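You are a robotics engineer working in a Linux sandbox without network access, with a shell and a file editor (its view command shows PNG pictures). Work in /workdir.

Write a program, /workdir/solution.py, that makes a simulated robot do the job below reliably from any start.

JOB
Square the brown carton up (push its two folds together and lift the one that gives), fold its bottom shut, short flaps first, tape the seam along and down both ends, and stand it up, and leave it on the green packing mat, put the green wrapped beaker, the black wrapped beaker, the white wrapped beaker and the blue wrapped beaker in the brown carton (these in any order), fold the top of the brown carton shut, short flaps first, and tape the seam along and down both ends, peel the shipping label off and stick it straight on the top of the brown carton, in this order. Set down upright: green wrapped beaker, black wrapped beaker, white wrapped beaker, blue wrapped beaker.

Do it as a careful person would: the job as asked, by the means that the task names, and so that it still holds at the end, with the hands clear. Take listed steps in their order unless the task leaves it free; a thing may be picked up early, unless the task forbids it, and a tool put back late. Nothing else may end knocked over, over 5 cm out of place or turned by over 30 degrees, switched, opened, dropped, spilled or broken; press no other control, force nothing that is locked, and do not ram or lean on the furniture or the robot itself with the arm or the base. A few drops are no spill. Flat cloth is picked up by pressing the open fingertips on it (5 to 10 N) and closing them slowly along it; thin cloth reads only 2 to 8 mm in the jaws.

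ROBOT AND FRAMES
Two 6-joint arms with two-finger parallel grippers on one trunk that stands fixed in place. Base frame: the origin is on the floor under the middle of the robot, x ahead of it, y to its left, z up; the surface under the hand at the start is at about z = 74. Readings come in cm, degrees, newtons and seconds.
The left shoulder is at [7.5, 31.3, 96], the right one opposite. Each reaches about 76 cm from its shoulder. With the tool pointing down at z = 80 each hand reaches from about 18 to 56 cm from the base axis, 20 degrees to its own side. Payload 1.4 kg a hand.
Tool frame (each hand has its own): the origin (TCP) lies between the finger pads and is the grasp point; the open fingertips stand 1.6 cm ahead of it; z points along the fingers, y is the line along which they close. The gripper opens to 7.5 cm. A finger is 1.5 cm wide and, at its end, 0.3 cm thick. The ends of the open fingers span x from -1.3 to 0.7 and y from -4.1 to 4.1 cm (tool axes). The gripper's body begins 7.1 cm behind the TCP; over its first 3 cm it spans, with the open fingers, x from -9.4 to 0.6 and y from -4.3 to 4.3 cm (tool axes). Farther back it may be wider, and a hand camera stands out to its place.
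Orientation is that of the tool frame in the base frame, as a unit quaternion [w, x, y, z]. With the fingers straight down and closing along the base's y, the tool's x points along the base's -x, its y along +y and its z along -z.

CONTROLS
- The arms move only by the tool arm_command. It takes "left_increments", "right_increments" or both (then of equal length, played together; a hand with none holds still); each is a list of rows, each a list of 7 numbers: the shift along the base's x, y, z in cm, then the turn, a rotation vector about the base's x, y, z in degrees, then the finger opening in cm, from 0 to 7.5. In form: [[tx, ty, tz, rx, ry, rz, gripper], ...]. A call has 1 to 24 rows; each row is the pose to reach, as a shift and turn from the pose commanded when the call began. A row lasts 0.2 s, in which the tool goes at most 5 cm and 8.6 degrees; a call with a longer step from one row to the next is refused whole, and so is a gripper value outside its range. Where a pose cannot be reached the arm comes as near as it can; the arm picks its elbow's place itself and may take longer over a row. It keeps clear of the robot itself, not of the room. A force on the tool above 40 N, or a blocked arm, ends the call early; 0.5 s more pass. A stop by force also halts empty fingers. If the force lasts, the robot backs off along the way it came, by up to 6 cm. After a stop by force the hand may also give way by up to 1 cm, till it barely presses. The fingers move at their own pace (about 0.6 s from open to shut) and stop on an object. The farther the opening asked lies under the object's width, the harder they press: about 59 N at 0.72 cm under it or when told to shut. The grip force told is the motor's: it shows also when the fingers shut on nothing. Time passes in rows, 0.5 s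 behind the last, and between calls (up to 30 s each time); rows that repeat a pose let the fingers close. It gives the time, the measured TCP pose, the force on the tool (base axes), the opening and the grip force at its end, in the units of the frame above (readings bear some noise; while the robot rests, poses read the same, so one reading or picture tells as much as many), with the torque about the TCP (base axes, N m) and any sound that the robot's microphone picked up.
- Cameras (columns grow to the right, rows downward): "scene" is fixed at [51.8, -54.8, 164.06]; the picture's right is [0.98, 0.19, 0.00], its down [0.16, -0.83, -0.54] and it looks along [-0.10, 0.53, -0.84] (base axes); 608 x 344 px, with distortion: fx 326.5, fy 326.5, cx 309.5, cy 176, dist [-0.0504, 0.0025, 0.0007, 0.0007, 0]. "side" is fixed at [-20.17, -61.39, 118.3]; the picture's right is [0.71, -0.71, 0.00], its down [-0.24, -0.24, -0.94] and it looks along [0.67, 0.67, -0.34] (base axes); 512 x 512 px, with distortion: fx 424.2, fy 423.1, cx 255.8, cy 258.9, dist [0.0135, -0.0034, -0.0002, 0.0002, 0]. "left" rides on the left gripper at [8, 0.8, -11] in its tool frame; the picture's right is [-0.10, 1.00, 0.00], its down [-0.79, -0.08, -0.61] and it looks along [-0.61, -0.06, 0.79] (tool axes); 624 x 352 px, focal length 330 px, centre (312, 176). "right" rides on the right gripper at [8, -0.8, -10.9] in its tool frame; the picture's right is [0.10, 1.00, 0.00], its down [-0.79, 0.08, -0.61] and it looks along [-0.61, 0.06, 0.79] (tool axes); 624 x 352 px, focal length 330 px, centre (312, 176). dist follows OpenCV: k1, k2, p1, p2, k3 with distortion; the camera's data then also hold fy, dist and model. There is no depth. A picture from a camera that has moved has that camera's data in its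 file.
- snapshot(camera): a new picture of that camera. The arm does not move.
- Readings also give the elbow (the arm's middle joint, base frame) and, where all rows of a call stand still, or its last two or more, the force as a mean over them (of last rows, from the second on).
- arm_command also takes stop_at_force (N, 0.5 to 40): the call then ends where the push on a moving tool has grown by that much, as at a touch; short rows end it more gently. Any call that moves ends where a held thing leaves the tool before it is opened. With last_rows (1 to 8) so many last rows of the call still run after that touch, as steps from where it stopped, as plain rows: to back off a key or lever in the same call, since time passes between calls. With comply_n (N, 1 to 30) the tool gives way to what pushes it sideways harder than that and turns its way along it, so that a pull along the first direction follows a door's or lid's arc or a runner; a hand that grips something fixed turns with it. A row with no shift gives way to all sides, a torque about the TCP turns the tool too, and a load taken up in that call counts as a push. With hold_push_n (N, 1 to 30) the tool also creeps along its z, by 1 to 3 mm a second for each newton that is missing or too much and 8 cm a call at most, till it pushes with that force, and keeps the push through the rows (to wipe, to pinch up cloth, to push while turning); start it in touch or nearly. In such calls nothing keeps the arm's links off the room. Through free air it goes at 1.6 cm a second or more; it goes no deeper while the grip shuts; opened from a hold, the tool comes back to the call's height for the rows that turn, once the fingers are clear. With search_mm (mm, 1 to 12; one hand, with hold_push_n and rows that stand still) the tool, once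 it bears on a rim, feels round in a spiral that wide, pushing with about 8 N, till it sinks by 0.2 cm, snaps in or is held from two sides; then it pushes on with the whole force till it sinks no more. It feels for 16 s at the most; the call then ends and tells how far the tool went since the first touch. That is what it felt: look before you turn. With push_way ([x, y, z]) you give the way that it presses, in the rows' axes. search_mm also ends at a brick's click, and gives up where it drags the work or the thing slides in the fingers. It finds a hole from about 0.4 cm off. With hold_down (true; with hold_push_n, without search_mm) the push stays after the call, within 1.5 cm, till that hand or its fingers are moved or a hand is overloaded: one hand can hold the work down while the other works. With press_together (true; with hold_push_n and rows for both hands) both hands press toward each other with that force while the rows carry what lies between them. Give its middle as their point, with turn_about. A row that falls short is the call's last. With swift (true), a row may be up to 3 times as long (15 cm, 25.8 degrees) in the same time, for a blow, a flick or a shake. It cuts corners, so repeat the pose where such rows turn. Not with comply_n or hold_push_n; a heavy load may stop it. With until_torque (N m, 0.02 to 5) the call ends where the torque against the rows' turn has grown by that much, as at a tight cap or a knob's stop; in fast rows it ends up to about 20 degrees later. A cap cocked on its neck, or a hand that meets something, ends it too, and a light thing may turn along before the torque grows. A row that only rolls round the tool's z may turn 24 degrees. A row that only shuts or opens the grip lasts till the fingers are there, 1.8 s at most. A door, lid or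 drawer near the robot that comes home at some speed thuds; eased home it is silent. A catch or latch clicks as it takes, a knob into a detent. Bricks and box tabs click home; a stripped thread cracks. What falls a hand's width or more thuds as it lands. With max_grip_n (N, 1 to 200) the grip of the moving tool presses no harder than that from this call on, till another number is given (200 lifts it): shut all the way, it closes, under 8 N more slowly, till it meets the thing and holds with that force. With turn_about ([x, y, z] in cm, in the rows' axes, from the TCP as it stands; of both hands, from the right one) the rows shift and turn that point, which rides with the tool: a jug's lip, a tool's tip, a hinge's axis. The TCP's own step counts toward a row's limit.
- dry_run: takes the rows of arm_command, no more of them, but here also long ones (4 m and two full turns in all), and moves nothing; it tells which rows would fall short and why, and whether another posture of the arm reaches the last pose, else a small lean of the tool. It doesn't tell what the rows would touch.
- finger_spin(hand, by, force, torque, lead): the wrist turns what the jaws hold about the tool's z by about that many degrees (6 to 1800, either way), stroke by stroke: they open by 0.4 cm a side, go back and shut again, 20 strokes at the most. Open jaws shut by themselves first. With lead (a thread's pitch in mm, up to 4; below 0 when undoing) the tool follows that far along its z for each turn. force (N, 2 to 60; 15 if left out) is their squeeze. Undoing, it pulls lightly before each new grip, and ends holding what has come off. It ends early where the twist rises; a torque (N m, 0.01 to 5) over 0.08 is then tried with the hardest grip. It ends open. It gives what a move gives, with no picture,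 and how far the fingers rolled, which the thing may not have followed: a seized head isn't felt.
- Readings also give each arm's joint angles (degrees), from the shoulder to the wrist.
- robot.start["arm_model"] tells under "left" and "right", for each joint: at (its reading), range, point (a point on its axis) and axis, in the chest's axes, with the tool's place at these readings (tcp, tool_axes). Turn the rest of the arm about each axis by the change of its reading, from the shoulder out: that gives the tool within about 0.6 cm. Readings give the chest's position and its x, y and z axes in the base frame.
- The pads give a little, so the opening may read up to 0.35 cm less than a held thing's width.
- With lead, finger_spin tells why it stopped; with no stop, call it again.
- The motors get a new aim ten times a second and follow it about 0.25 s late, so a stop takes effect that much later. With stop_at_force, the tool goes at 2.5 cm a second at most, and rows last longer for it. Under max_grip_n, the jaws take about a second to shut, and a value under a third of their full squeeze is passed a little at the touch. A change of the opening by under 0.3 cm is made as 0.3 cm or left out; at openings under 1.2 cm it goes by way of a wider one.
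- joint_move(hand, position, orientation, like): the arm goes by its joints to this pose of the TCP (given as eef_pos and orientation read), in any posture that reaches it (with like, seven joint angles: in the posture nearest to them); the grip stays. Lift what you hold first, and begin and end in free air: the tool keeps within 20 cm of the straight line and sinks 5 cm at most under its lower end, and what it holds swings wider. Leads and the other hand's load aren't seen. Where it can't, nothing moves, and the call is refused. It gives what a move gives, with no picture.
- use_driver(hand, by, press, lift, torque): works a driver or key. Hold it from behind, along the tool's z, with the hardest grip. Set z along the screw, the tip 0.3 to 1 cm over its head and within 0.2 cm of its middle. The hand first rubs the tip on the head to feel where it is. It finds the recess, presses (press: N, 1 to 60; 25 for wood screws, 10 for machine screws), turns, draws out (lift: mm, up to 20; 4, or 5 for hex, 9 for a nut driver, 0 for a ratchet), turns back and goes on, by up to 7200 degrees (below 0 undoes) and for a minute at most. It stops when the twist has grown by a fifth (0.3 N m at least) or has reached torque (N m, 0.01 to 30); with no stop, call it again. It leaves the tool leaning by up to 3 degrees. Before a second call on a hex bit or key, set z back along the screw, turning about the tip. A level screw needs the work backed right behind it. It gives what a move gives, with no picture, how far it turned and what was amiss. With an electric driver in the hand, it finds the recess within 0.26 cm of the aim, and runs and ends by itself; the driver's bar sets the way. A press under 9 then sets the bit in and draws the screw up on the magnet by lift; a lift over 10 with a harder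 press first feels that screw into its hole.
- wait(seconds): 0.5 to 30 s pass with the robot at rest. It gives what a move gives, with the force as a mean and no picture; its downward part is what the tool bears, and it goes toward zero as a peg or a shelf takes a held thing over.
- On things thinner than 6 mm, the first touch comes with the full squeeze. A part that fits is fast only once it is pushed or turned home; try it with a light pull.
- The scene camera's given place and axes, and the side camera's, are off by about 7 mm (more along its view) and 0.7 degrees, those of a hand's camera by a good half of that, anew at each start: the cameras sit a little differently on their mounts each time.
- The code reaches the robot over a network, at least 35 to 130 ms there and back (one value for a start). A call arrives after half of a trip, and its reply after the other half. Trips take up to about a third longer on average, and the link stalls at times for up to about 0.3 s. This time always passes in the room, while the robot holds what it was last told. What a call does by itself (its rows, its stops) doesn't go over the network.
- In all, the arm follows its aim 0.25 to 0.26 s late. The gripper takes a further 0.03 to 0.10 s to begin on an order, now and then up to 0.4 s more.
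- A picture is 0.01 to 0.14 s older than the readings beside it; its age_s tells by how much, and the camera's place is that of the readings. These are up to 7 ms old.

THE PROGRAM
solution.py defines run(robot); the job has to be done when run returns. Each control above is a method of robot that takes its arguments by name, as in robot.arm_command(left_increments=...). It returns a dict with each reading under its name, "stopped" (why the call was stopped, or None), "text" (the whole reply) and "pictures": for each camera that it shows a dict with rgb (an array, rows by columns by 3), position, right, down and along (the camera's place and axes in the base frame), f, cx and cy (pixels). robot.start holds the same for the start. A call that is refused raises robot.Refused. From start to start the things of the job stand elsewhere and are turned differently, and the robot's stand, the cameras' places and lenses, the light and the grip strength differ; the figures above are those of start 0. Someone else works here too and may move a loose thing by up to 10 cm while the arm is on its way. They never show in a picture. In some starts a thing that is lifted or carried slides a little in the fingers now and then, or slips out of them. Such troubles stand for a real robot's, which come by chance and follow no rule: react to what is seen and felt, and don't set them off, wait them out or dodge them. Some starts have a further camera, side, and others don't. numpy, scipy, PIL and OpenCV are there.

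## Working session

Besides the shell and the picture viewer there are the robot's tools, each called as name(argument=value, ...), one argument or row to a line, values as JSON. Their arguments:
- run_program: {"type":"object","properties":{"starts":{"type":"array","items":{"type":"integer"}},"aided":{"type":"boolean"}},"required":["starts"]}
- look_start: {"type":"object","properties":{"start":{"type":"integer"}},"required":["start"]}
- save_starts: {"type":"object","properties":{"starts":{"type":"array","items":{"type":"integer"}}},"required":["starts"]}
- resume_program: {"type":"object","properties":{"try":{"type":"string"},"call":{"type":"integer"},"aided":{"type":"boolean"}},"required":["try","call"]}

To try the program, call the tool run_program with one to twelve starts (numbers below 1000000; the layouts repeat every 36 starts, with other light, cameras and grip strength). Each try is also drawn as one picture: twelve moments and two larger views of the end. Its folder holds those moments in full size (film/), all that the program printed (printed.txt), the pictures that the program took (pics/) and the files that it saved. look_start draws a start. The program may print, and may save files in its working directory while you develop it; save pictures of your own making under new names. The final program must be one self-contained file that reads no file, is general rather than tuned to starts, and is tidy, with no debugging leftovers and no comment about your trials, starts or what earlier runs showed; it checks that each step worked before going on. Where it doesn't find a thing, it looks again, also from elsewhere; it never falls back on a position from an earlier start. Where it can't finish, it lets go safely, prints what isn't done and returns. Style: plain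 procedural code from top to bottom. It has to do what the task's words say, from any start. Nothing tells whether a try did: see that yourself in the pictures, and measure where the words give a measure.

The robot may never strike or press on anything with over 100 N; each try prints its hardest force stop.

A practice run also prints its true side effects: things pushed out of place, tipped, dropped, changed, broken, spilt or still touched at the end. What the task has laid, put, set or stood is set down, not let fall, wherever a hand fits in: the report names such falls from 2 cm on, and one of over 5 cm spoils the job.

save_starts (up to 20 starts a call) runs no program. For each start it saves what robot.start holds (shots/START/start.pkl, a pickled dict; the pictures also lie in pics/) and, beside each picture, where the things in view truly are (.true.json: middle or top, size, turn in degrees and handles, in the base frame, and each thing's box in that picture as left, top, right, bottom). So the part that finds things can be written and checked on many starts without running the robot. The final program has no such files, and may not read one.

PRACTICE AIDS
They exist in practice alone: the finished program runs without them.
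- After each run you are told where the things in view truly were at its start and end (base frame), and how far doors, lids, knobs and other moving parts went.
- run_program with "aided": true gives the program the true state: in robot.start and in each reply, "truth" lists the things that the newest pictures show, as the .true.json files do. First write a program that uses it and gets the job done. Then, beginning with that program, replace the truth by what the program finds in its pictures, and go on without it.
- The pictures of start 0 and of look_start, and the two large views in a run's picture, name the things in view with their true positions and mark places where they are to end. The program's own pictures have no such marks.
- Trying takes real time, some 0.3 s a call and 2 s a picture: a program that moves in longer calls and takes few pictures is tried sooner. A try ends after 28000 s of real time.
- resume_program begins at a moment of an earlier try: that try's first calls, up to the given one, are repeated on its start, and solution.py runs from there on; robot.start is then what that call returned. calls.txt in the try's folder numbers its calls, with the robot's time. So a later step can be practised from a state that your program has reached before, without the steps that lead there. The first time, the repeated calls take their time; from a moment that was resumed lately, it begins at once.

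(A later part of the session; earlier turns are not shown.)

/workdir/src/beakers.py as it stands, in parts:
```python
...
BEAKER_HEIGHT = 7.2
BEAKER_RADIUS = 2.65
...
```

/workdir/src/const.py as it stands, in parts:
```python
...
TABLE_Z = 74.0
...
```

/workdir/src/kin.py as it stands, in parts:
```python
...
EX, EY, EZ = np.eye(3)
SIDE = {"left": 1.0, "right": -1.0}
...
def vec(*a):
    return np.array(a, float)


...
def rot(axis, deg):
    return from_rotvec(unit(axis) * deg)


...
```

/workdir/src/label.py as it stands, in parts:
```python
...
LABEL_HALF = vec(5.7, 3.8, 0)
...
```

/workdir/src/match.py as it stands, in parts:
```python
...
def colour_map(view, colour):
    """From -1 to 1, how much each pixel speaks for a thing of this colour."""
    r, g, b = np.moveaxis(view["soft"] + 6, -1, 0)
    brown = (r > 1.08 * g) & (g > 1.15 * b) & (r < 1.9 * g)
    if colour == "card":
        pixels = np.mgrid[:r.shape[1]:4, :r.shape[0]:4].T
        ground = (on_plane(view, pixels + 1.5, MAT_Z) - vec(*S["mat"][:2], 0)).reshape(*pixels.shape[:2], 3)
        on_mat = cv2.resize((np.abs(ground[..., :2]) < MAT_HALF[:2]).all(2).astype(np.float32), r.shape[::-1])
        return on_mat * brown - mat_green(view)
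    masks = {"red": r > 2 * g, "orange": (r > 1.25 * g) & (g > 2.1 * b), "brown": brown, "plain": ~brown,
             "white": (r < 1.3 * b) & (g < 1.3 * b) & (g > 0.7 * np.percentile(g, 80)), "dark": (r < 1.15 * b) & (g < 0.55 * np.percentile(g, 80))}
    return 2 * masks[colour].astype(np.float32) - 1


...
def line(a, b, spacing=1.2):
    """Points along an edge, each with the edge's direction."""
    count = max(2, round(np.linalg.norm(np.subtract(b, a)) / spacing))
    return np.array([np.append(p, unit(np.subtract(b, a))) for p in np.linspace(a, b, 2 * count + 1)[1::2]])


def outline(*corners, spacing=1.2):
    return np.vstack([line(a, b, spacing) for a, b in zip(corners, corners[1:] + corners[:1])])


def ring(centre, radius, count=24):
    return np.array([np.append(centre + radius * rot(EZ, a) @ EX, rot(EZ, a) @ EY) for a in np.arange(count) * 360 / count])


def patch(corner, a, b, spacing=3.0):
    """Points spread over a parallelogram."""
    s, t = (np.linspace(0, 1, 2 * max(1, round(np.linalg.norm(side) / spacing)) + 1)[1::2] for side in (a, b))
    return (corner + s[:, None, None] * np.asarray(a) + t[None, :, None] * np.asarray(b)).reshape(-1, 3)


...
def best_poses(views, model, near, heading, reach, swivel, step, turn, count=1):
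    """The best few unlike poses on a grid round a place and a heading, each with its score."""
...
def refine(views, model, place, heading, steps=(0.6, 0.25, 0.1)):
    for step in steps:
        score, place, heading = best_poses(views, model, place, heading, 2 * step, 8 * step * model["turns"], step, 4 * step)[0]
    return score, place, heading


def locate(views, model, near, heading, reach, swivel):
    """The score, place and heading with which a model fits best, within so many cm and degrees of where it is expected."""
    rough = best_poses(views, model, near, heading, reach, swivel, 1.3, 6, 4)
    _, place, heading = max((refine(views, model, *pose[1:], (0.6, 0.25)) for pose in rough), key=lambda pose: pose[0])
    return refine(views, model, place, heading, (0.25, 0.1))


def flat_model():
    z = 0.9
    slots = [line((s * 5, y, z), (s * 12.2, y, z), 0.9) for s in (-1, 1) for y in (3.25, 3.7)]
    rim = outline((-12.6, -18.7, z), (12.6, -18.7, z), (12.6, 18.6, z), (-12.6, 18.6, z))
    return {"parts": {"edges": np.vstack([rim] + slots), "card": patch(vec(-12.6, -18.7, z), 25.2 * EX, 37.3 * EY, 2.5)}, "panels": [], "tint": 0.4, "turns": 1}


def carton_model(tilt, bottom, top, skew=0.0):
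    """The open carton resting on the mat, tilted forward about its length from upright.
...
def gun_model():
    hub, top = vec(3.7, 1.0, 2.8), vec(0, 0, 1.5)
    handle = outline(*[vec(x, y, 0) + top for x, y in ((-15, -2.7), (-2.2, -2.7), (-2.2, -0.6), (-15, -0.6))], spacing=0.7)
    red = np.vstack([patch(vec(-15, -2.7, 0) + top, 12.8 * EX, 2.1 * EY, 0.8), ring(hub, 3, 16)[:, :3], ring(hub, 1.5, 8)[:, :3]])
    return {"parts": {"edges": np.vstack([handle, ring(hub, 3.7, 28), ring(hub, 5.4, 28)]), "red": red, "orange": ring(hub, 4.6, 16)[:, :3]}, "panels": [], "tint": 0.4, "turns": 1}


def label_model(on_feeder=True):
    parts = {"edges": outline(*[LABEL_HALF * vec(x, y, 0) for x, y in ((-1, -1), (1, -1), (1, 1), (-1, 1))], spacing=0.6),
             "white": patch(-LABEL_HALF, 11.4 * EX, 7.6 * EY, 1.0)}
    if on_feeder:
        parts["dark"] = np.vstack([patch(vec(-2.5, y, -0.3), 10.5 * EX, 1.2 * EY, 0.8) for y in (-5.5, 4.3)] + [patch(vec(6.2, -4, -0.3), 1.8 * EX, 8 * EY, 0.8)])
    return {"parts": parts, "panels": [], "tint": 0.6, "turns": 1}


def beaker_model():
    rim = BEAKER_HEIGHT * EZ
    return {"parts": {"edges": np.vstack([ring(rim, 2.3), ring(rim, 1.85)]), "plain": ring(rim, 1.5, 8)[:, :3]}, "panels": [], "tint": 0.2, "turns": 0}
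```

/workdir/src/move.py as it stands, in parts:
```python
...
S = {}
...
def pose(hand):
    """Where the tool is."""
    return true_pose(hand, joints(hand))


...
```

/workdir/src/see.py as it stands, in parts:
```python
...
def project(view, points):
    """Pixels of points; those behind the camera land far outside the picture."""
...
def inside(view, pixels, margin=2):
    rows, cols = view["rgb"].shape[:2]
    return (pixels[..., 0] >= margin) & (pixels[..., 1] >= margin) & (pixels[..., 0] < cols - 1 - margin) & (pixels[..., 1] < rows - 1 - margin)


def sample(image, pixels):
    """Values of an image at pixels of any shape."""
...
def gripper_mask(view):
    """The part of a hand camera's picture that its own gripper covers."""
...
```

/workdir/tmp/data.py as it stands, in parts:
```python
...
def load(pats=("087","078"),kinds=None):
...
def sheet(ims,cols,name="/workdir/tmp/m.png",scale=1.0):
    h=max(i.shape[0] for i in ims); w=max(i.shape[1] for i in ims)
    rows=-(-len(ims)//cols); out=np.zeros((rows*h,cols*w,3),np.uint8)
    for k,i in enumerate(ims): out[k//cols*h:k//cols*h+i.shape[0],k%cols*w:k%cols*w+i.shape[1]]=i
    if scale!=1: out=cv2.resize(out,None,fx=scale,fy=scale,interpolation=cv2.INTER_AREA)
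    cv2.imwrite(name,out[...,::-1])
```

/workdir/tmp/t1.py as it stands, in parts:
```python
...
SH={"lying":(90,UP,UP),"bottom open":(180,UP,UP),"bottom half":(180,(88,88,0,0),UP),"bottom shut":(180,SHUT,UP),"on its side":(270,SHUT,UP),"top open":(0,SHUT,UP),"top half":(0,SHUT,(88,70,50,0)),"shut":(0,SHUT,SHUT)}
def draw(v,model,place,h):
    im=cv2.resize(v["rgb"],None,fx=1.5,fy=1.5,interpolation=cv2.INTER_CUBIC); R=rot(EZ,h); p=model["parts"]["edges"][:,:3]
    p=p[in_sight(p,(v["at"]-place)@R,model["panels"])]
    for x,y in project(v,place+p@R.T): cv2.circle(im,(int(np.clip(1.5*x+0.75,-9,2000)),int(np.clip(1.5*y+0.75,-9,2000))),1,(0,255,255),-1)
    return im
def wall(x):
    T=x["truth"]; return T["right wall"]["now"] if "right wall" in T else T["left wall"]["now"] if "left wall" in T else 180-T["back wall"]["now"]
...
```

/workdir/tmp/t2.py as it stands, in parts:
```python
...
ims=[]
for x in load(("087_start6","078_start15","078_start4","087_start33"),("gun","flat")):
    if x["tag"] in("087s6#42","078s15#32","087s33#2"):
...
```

View /workdir/tmp/m.png

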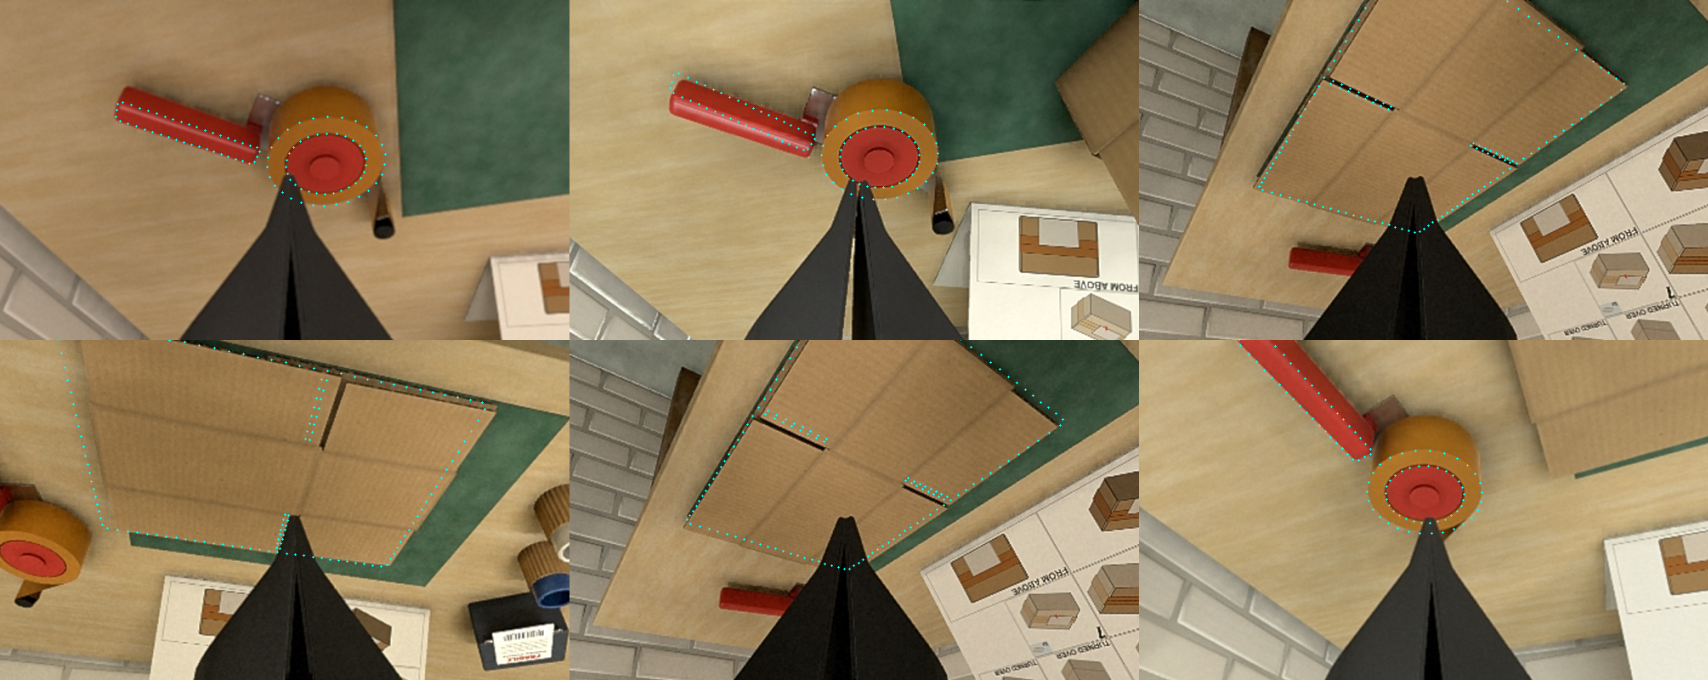

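```bash
cd /workdir && cat > tmp/t4.py <<'E'
exec(open('/workdir/tmp/t1.py').read().split('if __name__')[0])
out={}
for x in load(sys.argv[1].split(","),["flat"]+list(SH)):
    k=x["kind"]; S["mat"]=m=x["mat"]
    if k!="flat" and abs(wall(x)-90)>4: continue
    M=flat_model() if k=="flat" else carton_model(*SH[k])
    tr=x["true"]; o=out.setdefault(x["tag"].split("#")[0],{"off":x["off"],"mat":m})
    if len(o.get((k=="flat","left"),[]))>3: continue
    for v in x["views"]:
        r=refine([v],M,tr[0]+x["off"],tr[1]+m[2])
        if r[0]>0.25: o.setdefault((k=="flat",v["name"]),[]).append(np.append((r[1]-tr[0]-x["off"])[:2],r[2]-tr[1]-m[2]))
f=lambda a:"("+" ".join("%4.1f"%v for v in a)+")"
for t,o in out.items(): print(t,f(o["mat"]),f(o["off"][:2])," ".join("%s%s"%(n[0].upper() if fl else n[0],f(np.median(o[fl,n],0))) for fl in (True,False) for n in ("left","right","scene") if (fl,n) in o))
E
python3 tmp/t4.py 087,078
```

```text
087s1 (42.1 -4.6  0.4) (-0.4  0.4) L(-0.0 -0.2  0.6) R(-0.1  0.2  0.5) S(-0.2  0.2 -0.0) l( 0.2  0.1 -0.6) r(-0.2 -0.1 -1.4) s( 0.1  0.0 -0.0)
087s2 (42.4 -20.6  0.0) (-0.1 -0.6) L( 0.2 -0.5 -0.2) R( 0.1  0.2  0.2) S( 0.2  0.3 -0.4) l( 0.2 -0.5  0.0) r( 0.1  0.6  0.4) s( 0.0  0.2 -0.6)
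087s20 (42.7 -25.2 -0.1) ( 0.2 -0.2) L(-0.1 -0.6  0.2) R( 0.3  0.1 -0.0) S( 0.1  0.1 -0.0) l( 0.5 -0.3 -1.0) r( 0.3  0.2  0.4) s( 0.2  0.2 -0.1)
087s26 (38.6 -15.1  0.5) ( 1.1 -0.1) L( 0.1 -0.1  0.2) R(-0.6 -0.3  0.1) S(-0.5  0.4  0.2)
087s33 (47.2 -20.1  0.1) (-0.3 -0.1) L( 0.0 -0.5  1.0) R(-0.1  0.0  1.4) S( 0.0 -0.4  0.6) l( 0.4 -0.2 -0.5) r( 0.1  0.4 -2.9) s( 0.1 -0.4  0.3)
087s4 (53.3 -20.8  0.0) ( 0.8 -0.8) L( 0.0 -0.4  0.6) R( 0.3 -0.1  0.7) S( 0.0  0.2  0.2) l( 0.0 -0.2 -0.4) r( 0.6 -0.3  0.6) s( 0.0  0.1  0.0)
087s6 (47.2 -9.7  0.1) (-0.3  0.3) L(-0.1 -0.2  0.2) R( 0.0  0.1  1.0) S( 0.0  0.0  0.0) l( 0.1 -0.1 -0.0) r( 0.1  0.0 -0.2) s( 0.1  0.1 -0.1)
078s1 (42.1 -4.7  0.3) (-0.4  0.3) L(-0.1 -0.0  0.9) R(-0.1  0.0 -0.1)
078s15 (36.7 -15.0 -0.1) (-0.8 -0.0) L( 0.2 -0.6  1.0) R(-0.2 -0.6 -0.4) l( 0.3 -0.1  0.0) r( 0.0  0.2 -1.0)
078s2 (42.5 -20.6 -0.0) (-0.0 -0.6) L( 0.2 -0.2 -0.4) R( 0.0 -0.1 -0.0)
078s20 (42.7 -25.2 -0.0) ( 0.2 -0.2) L(-0.2 -0.7 -0.0) R(-0.1  0.0  1.2)
078s4 (53.3 -20.9  0.0) ( 0.8 -0.9) L(-0.0 -0.9  0.7) R( 0.6 -0.1  0.0)
078s6 (47.2 -9.8  0.1) (-0.3  0.2) L( 0.0 -0.2  0.0) R( 0.1  0.1  1.0)
```

```bash
cd /workdir && cat > tmp/t5.py <<'E'
exec(open('/workdir/tmp/t1.py').read().split('if __name__')[0])
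L=pickle.load(open('/workdir/tmp/layouts.pkl','rb'))
P=np.array([[*(np.array(b["centre"][:2])-l["green packing mat"]["top"][:2]),*b["centre"][:2]] for l in (L.values() if isinstance(L,dict) else L) for n,b in l.items() if "beaker" in n])
print(len(P),np.percentile(P,(0,5,25,50,75,95,100),axis=0).T)
C={};ims=[]
for x in load(("087","078"),("beakers","beaker")):
    for v in x["views"]:
        for n,b in x["truth"].items():
            if "beaker" in n and b["centre"][2]<77.8:
                p=vec(*b["centre"][:2],TABLE_Z)+x["off"]; px=project(v,p+ring(7.2*EZ,2.3)[:,:3])
                if inside(v,px,10).all() and not sample(gripper_mask(v),px).any() and np.linalg.norm(v["at"]-p)<48:
                    c=project(v,p+7.2*EZ); c=sample(v["soft"],project(v,p+ring(7.2*EZ,1.2,8)[:,:3]))+6
                    r,g,bl=np.median(c,0); C.setdefault(n[:5],[]).append((r/g,bl/g,g/np.percentile(v["soft"][...,1],80),g))
                    if len(C[n[:5]])%14==1:
                        m=project(v,p+4.5*EZ); ims.append(cv2.resize(cv2.getRectSubPix(draw(v,beaker_model(),p,0),(170,170),(1.5*m[0],1.5*m[1])),(200,200)))
for n,c in C.items(): print(n,len(c),np.percentile(c,(3,50,97),axis=0).T.round(2).tolist())
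sheet(ims,8)
E
python3 tmp/t5.py
```

```text
144 [[-18.6  -15.35 -11.03  -5.95   1.03  11.28  23.8 ]
 [ 10.5   23.73  28.73  35.3   43.75  48.69  51.7 ]
 [ 22.4   25.36  32.98  40.25  47.55  56.92  69.8 ]
 [ -2.9    2.8   13.32  21.1   27.93  37.01  40.9 ]]
green 31 [[0.4, 0.5, 0.61], [0.44, 0.58, 0.68], [0.17, 0.27, 0.39], [27.95, 44.91, 73.66]]
blue  33 [[0.37, 0.62, 0.95], [1.84, 2.65, 3.22], [0.05, 0.07, 0.13], [7.03, 11.53, 24.52]]
black 16 [[1.0, 1.02, 1.06], [0.97, 0.99, 1.01], [0.03, 0.04, 0.05], [6.12, 6.34, 7.53]]
white 30 [[0.99, 1.03, 1.08], [0.83, 0.89, 0.92], [0.4, 0.5, 0.63], [55.79, 73.23, 102.92]]
```

View /workdir/tmp/m.png

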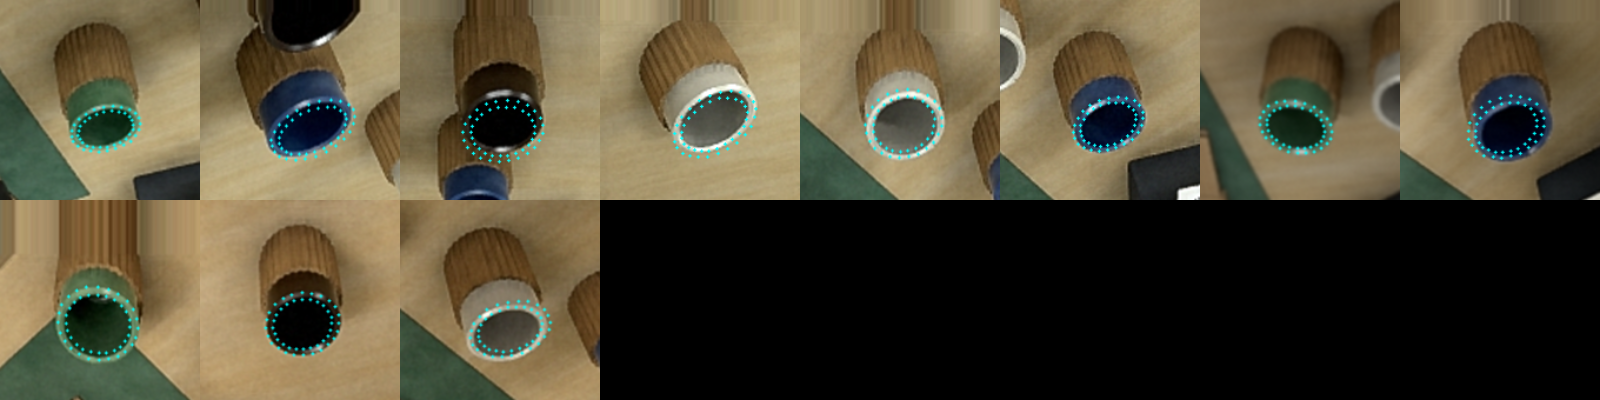

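```bash
cd /workdir && python3 - <<'E'
def sub(f,a,b):
    s=open(f).read(); assert a in s,(f,a); open(f,'w').write(s.replace(a,b))
f='src/match.py'
sub(f,'''    masks = {"red": r > 2 * g, "orange": (r > 1.25 * g) & (g > 2.1 * b), "brown": brown, "plain": ~brown,
             "white": (r < 1.3 * b) & (g < 1.3 * b) & (g > 0.7 * np.percentile(g, 80)), "dark": (r < 1.15 * b) & (g < 0.55 * np.percentile(g, 80))}''',
'''    light, grey = g / np.percentile(g, 80), (r < 1.4 * b) & (g < 1.35 * b) & (b < 1.15 * r)
    masks = {"red": r > 2 * g, "orange": (r > 1.25 * g) & (g > 2.1 * b), "brown": brown, "green": (r < 0.75 * g) & (b < 0.9 * g), "blue": b > 1.55 * g,
             "black": (light < 0.12) & (b < 1.3 * g) & (g < 1.3 * r), "white": grey & (light > 0.22), "paper": grey & (light > 0.7), "dark": (r < 1.15 * b) & (light < 0.55)}''')
sub(f,'"white": patch(-LABEL_HALF','"paper": patch(-LABEL_HALF')
s=open(f).read()
s=s[:s.index('def beaker_model')]+'''def beaker_model(colour, whole):
    """A beaker's rim, or all of it as it looks from along its x axis."""
    rim = BEAKER_HEIGHT * EZ
    parts = {"edges": np.vstack([ring(rim, 2.3), ring(rim, 1.85)]), colour: np.vstack([ring(rim, 1.5, 8), ring(rim, 0.7, 4)])[:, :3]}
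    if whole:
        arcs = np.vstack([ring(z * EZ, BEAKER_RADIUS - 0.05) for z in (0.1, 5.1)])
        parts["edges"] = np.vstack([parts["edges"], arcs[arcs[:, 0] > 0.5]] + [line((0.2, y, 0.3), (0.2, y, 4.8), 0.6) for y in (-2.6, 2.6)])
        parts["brown"] = np.array([2.6 * rot(EZ, a) @ EX + z * EZ for a in (-50, -15, 15, 50) for z in (1, 2.5, 4)])
    return {"parts": parts, "panels": [], "tint": 0.3, "turns": 0}


def spot_beaker(view, colour, near, reach):
    """The score and place of the beaker of a colour, in one picture."""
    found = []
    for _, foot, _ in best_poses([view], beaker_model(colour, False), near, 0, reach, 0, 0.5, 1, 3):
        eye = view["at"] - foot
        found.append(refine([view], beaker_model(colour, True), foot, np.degrees(np.arctan2(eye[1], eye[0])), (0.25, 0.1))[:2])
    return max(found, key=lambda f: f[0])
'''
s=s.replace('''    _, place, heading = max((refine(views, model, *pose[1:], (0.6, 0.25)) for pose in rough), key=lambda pose: pose[0])
    return refine(views, model, place, heading, (0.25, 0.1))
''','''    _, place, heading = max((refine(views, model, *pose[1:], (0.6, 0.35)) for pose in rough), key=lambda pose: pose[0])
    fits = [refine([view], model, place, heading, (0.3, 0.12)) for view in views]
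    weights = [max(fit[0] - 0.15, 0.001) * (1 if view["name"] in SIDE else 0.6) for view, fit in zip(views, fits)]
    return [np.average([fit[k] for fit in fits], axis=0, weights=weights) for k in range(3)]
''')
s=s.replace('''    hub, top = vec(3.7, 1.0, 2.8), vec(0, 0, 1.5)
    handle = outline(*[vec(x, y, 0) + top for x, y in ((-15, -2.7), (-2.2, -2.7), (-2.2, -0.6), (-15, -0.6))], spacing=0.7)
    red = np.vstack([patch(vec(-15, -2.7, 0) + top, 12.8 * EX, 2.1 * EY, 0.8), ring(hub, 3, 16)[:, :3], ring(hub, 1.5, 8)[:, :3]])
    return {"parts": {"edges": np.vstack([handle, ring(hub, 3.7, 28), ring(hub, 5.4, 28)]), "red": red, "orange": ring(hub, 4.6, 16)[:, :3]}, "panels": [], "tint": 0.4, "turns": 1}
''','''    hub = vec(3.7, 1.0, 2.8)
    handle = np.vstack([line((-14.5, y, z), (-2.7, y, z), 0.7) for y in (-2.6, -0.7) for z in (-1.3, 1.3)])
    red = np.vstack([handle[::2, :3] * vec(1, 0.75, 0.75) - 0.41 * EY, ring(hub, 3, 16)[:, :3], ring(hub, 1.5, 8)[:, :3]])
    return {"parts": {"edges": np.vstack([handle, ring(hub, 3.7, 28), ring(hub, 5.4, 28)]), "red": red, "orange": ring(hub, 4.6, 16)[:, :3]}, "panels": [], "tint": 0.6, "turns": 1}
''')
open(f,'w').write(s)
E
cat > tmp/t3.py <<'E'
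exec(open('/workdir/tmp/t1.py').read().split('if __name__')[0])
import time
E=[]
for x in load(("087","078_start15"),("beakers","beaker")):
    S["mat"]=m=x["mat"]
    for v in x["views"]:
      for n,b in x["truth"].items():
        if "beaker" in n:
            p=vec(*b["centre"][:2],TABLE_Z)+x["off"]; c=n.split()[0]; px=project(v,p+ring(7.2*EZ,2.3)[:,:3])
            vis=(inside(v,px,2)&(sample(gripper_mask(v),px)==0)).mean()*(b["centre"][2]<77.8)
            s,f=spot_beaker(v,c,vec(m[0],m[1]+30,TABLE_Z),26)
            E.append((["green","blue","black","white"].index(c),vis,s,np.linalg.norm(f-p),np.linalg.norm(v["at"]-p),*(f-p)[:2]))
            if s>0.42 and E[-1][3]>2: print(x["tag"],c,E[-1][1:4],b["centre"],f)
E=np.array(E)
for c in range(4):
    a=E[E[:,0]==c]; ok=a[:,3]<2.5
    print(c,"full",np.percentile(a[(a[:,1]>0.95)&ok,2],(0,10,50)),"missed",((a[:,1]>0.95)&~ok).sum(),"of",(a[:,1]>0.95).sum(),"false",np.percentile(a[~ok,2],(50,90,100)),"err near",np.percentile(a[ok&(a[:,2]>0.45)&(a[:,4]<38),3],(50,90,100)),"far",np.percentile(a[ok&(a[:,2]>0.45)&(a[:,4]>38),3],(50,90,100)))
E
python3 tmp/t3.py & python3 tmp/t1.py 087,078_start15,078_start1 gun,label; wait
```

```text
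087s33#2 gun [-0.23 -0.19  2.58] 0.88 
087s6#42 gun [-4.79 -0.07 49.55] 0.86 
078s1#2 gun [-1.05  0.22  0.68] 0.56 
label 12 med [-0.17  0.05 -0.42  0.87  0.22] mad [0.42 0.15 0.51] minscore 0.64
gun 33 med [-0.28 -0.08  1.17  0.86  0.62] mad [0.28 0.19 0.74] minscore 0.50
087s1#29 green (np.float64(0.0), np.float64(0.4220930183477556), np.float64(62.596026231702595)) [46.6, -21.8, 78.5] [48.57 41.11 74.  ]
087s1#29 black (np.float64(0.5833333333333334), np.float64(0.4220930183477556), np.float64(19.370402680378124)) [30.7, 34.4, 77.6] [48.57 41.11 74.  ]
087s1#29 blue (np.float64(0.0), np.float64(0.4220930183477556), np.float64(62.92616705314253)) [39.8, -21.5, 78.5] [48.57 41.11 74.  ]
087s2#1 white (np.float64(0.4583333333333333), np.float64(0.45273254423905995), np.float64(4.477722635447622)) [47.3, 7.6, 77.6] [43.33  9.22 74.  ]
087s20#4 black (np.float64(0.875), np.float64(0.43674417721324615), np.float64(11.269538588602462)) [29.2, 15.1, 77.6] [40.56 16.12 74.  ]
087s4#6 black (np.float64(0.7083333333333334), np.float64(0.4206976695267713), np.float64(17.70769606696478)) [42.7, 23.9, 77.6] [57.01 11.66 74.  ]
087s6#32 black (np.float64(0.0), np.float64(0.42749998789486476), np.float64(30.949999999999996)) [34.5, 35.3, 77.6] [34.17  4.63 74.  ]
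078s15#26 blue (np.float64(0.0), np.float64(0.4204651113899405), np.float64(59.743660751581004)) [45.7, -23.7, 78.5] [23.98 32.23 74.  ]
078s15#28 blue (np.float64(0.0), np.float64(0.4201162741846946), np.float64(60.10650963082119)) [45.7, -23.7, 78.5] [23.88 32.58 74.  ]
0 full [0.25 0.41 0.62] missed 1 of 29 false [0.27 0.35 0.42] err near [0.25 0.35 0.5 ] far [0.23 0.63 1.02]
1 full [0.41 0.48 0.63] missed 0 of 36 false [0.3  0.41 0.42] err near [0.29 0.42 0.5 ] far [0.25 0.68 1.05]
2 full [0.57 0.58 0.67] missed 0 of 21 false [0.34 0.4  0.44] err near [0.21 0.4  0.43] far [0.4  1.23 1.45]
3 full [0.32 0.58 0.67] missed 2 of 37 false [0.33 0.38 0.45] err near [0.27 0.65 0.72] far [0.23 0.89 1.72]
```

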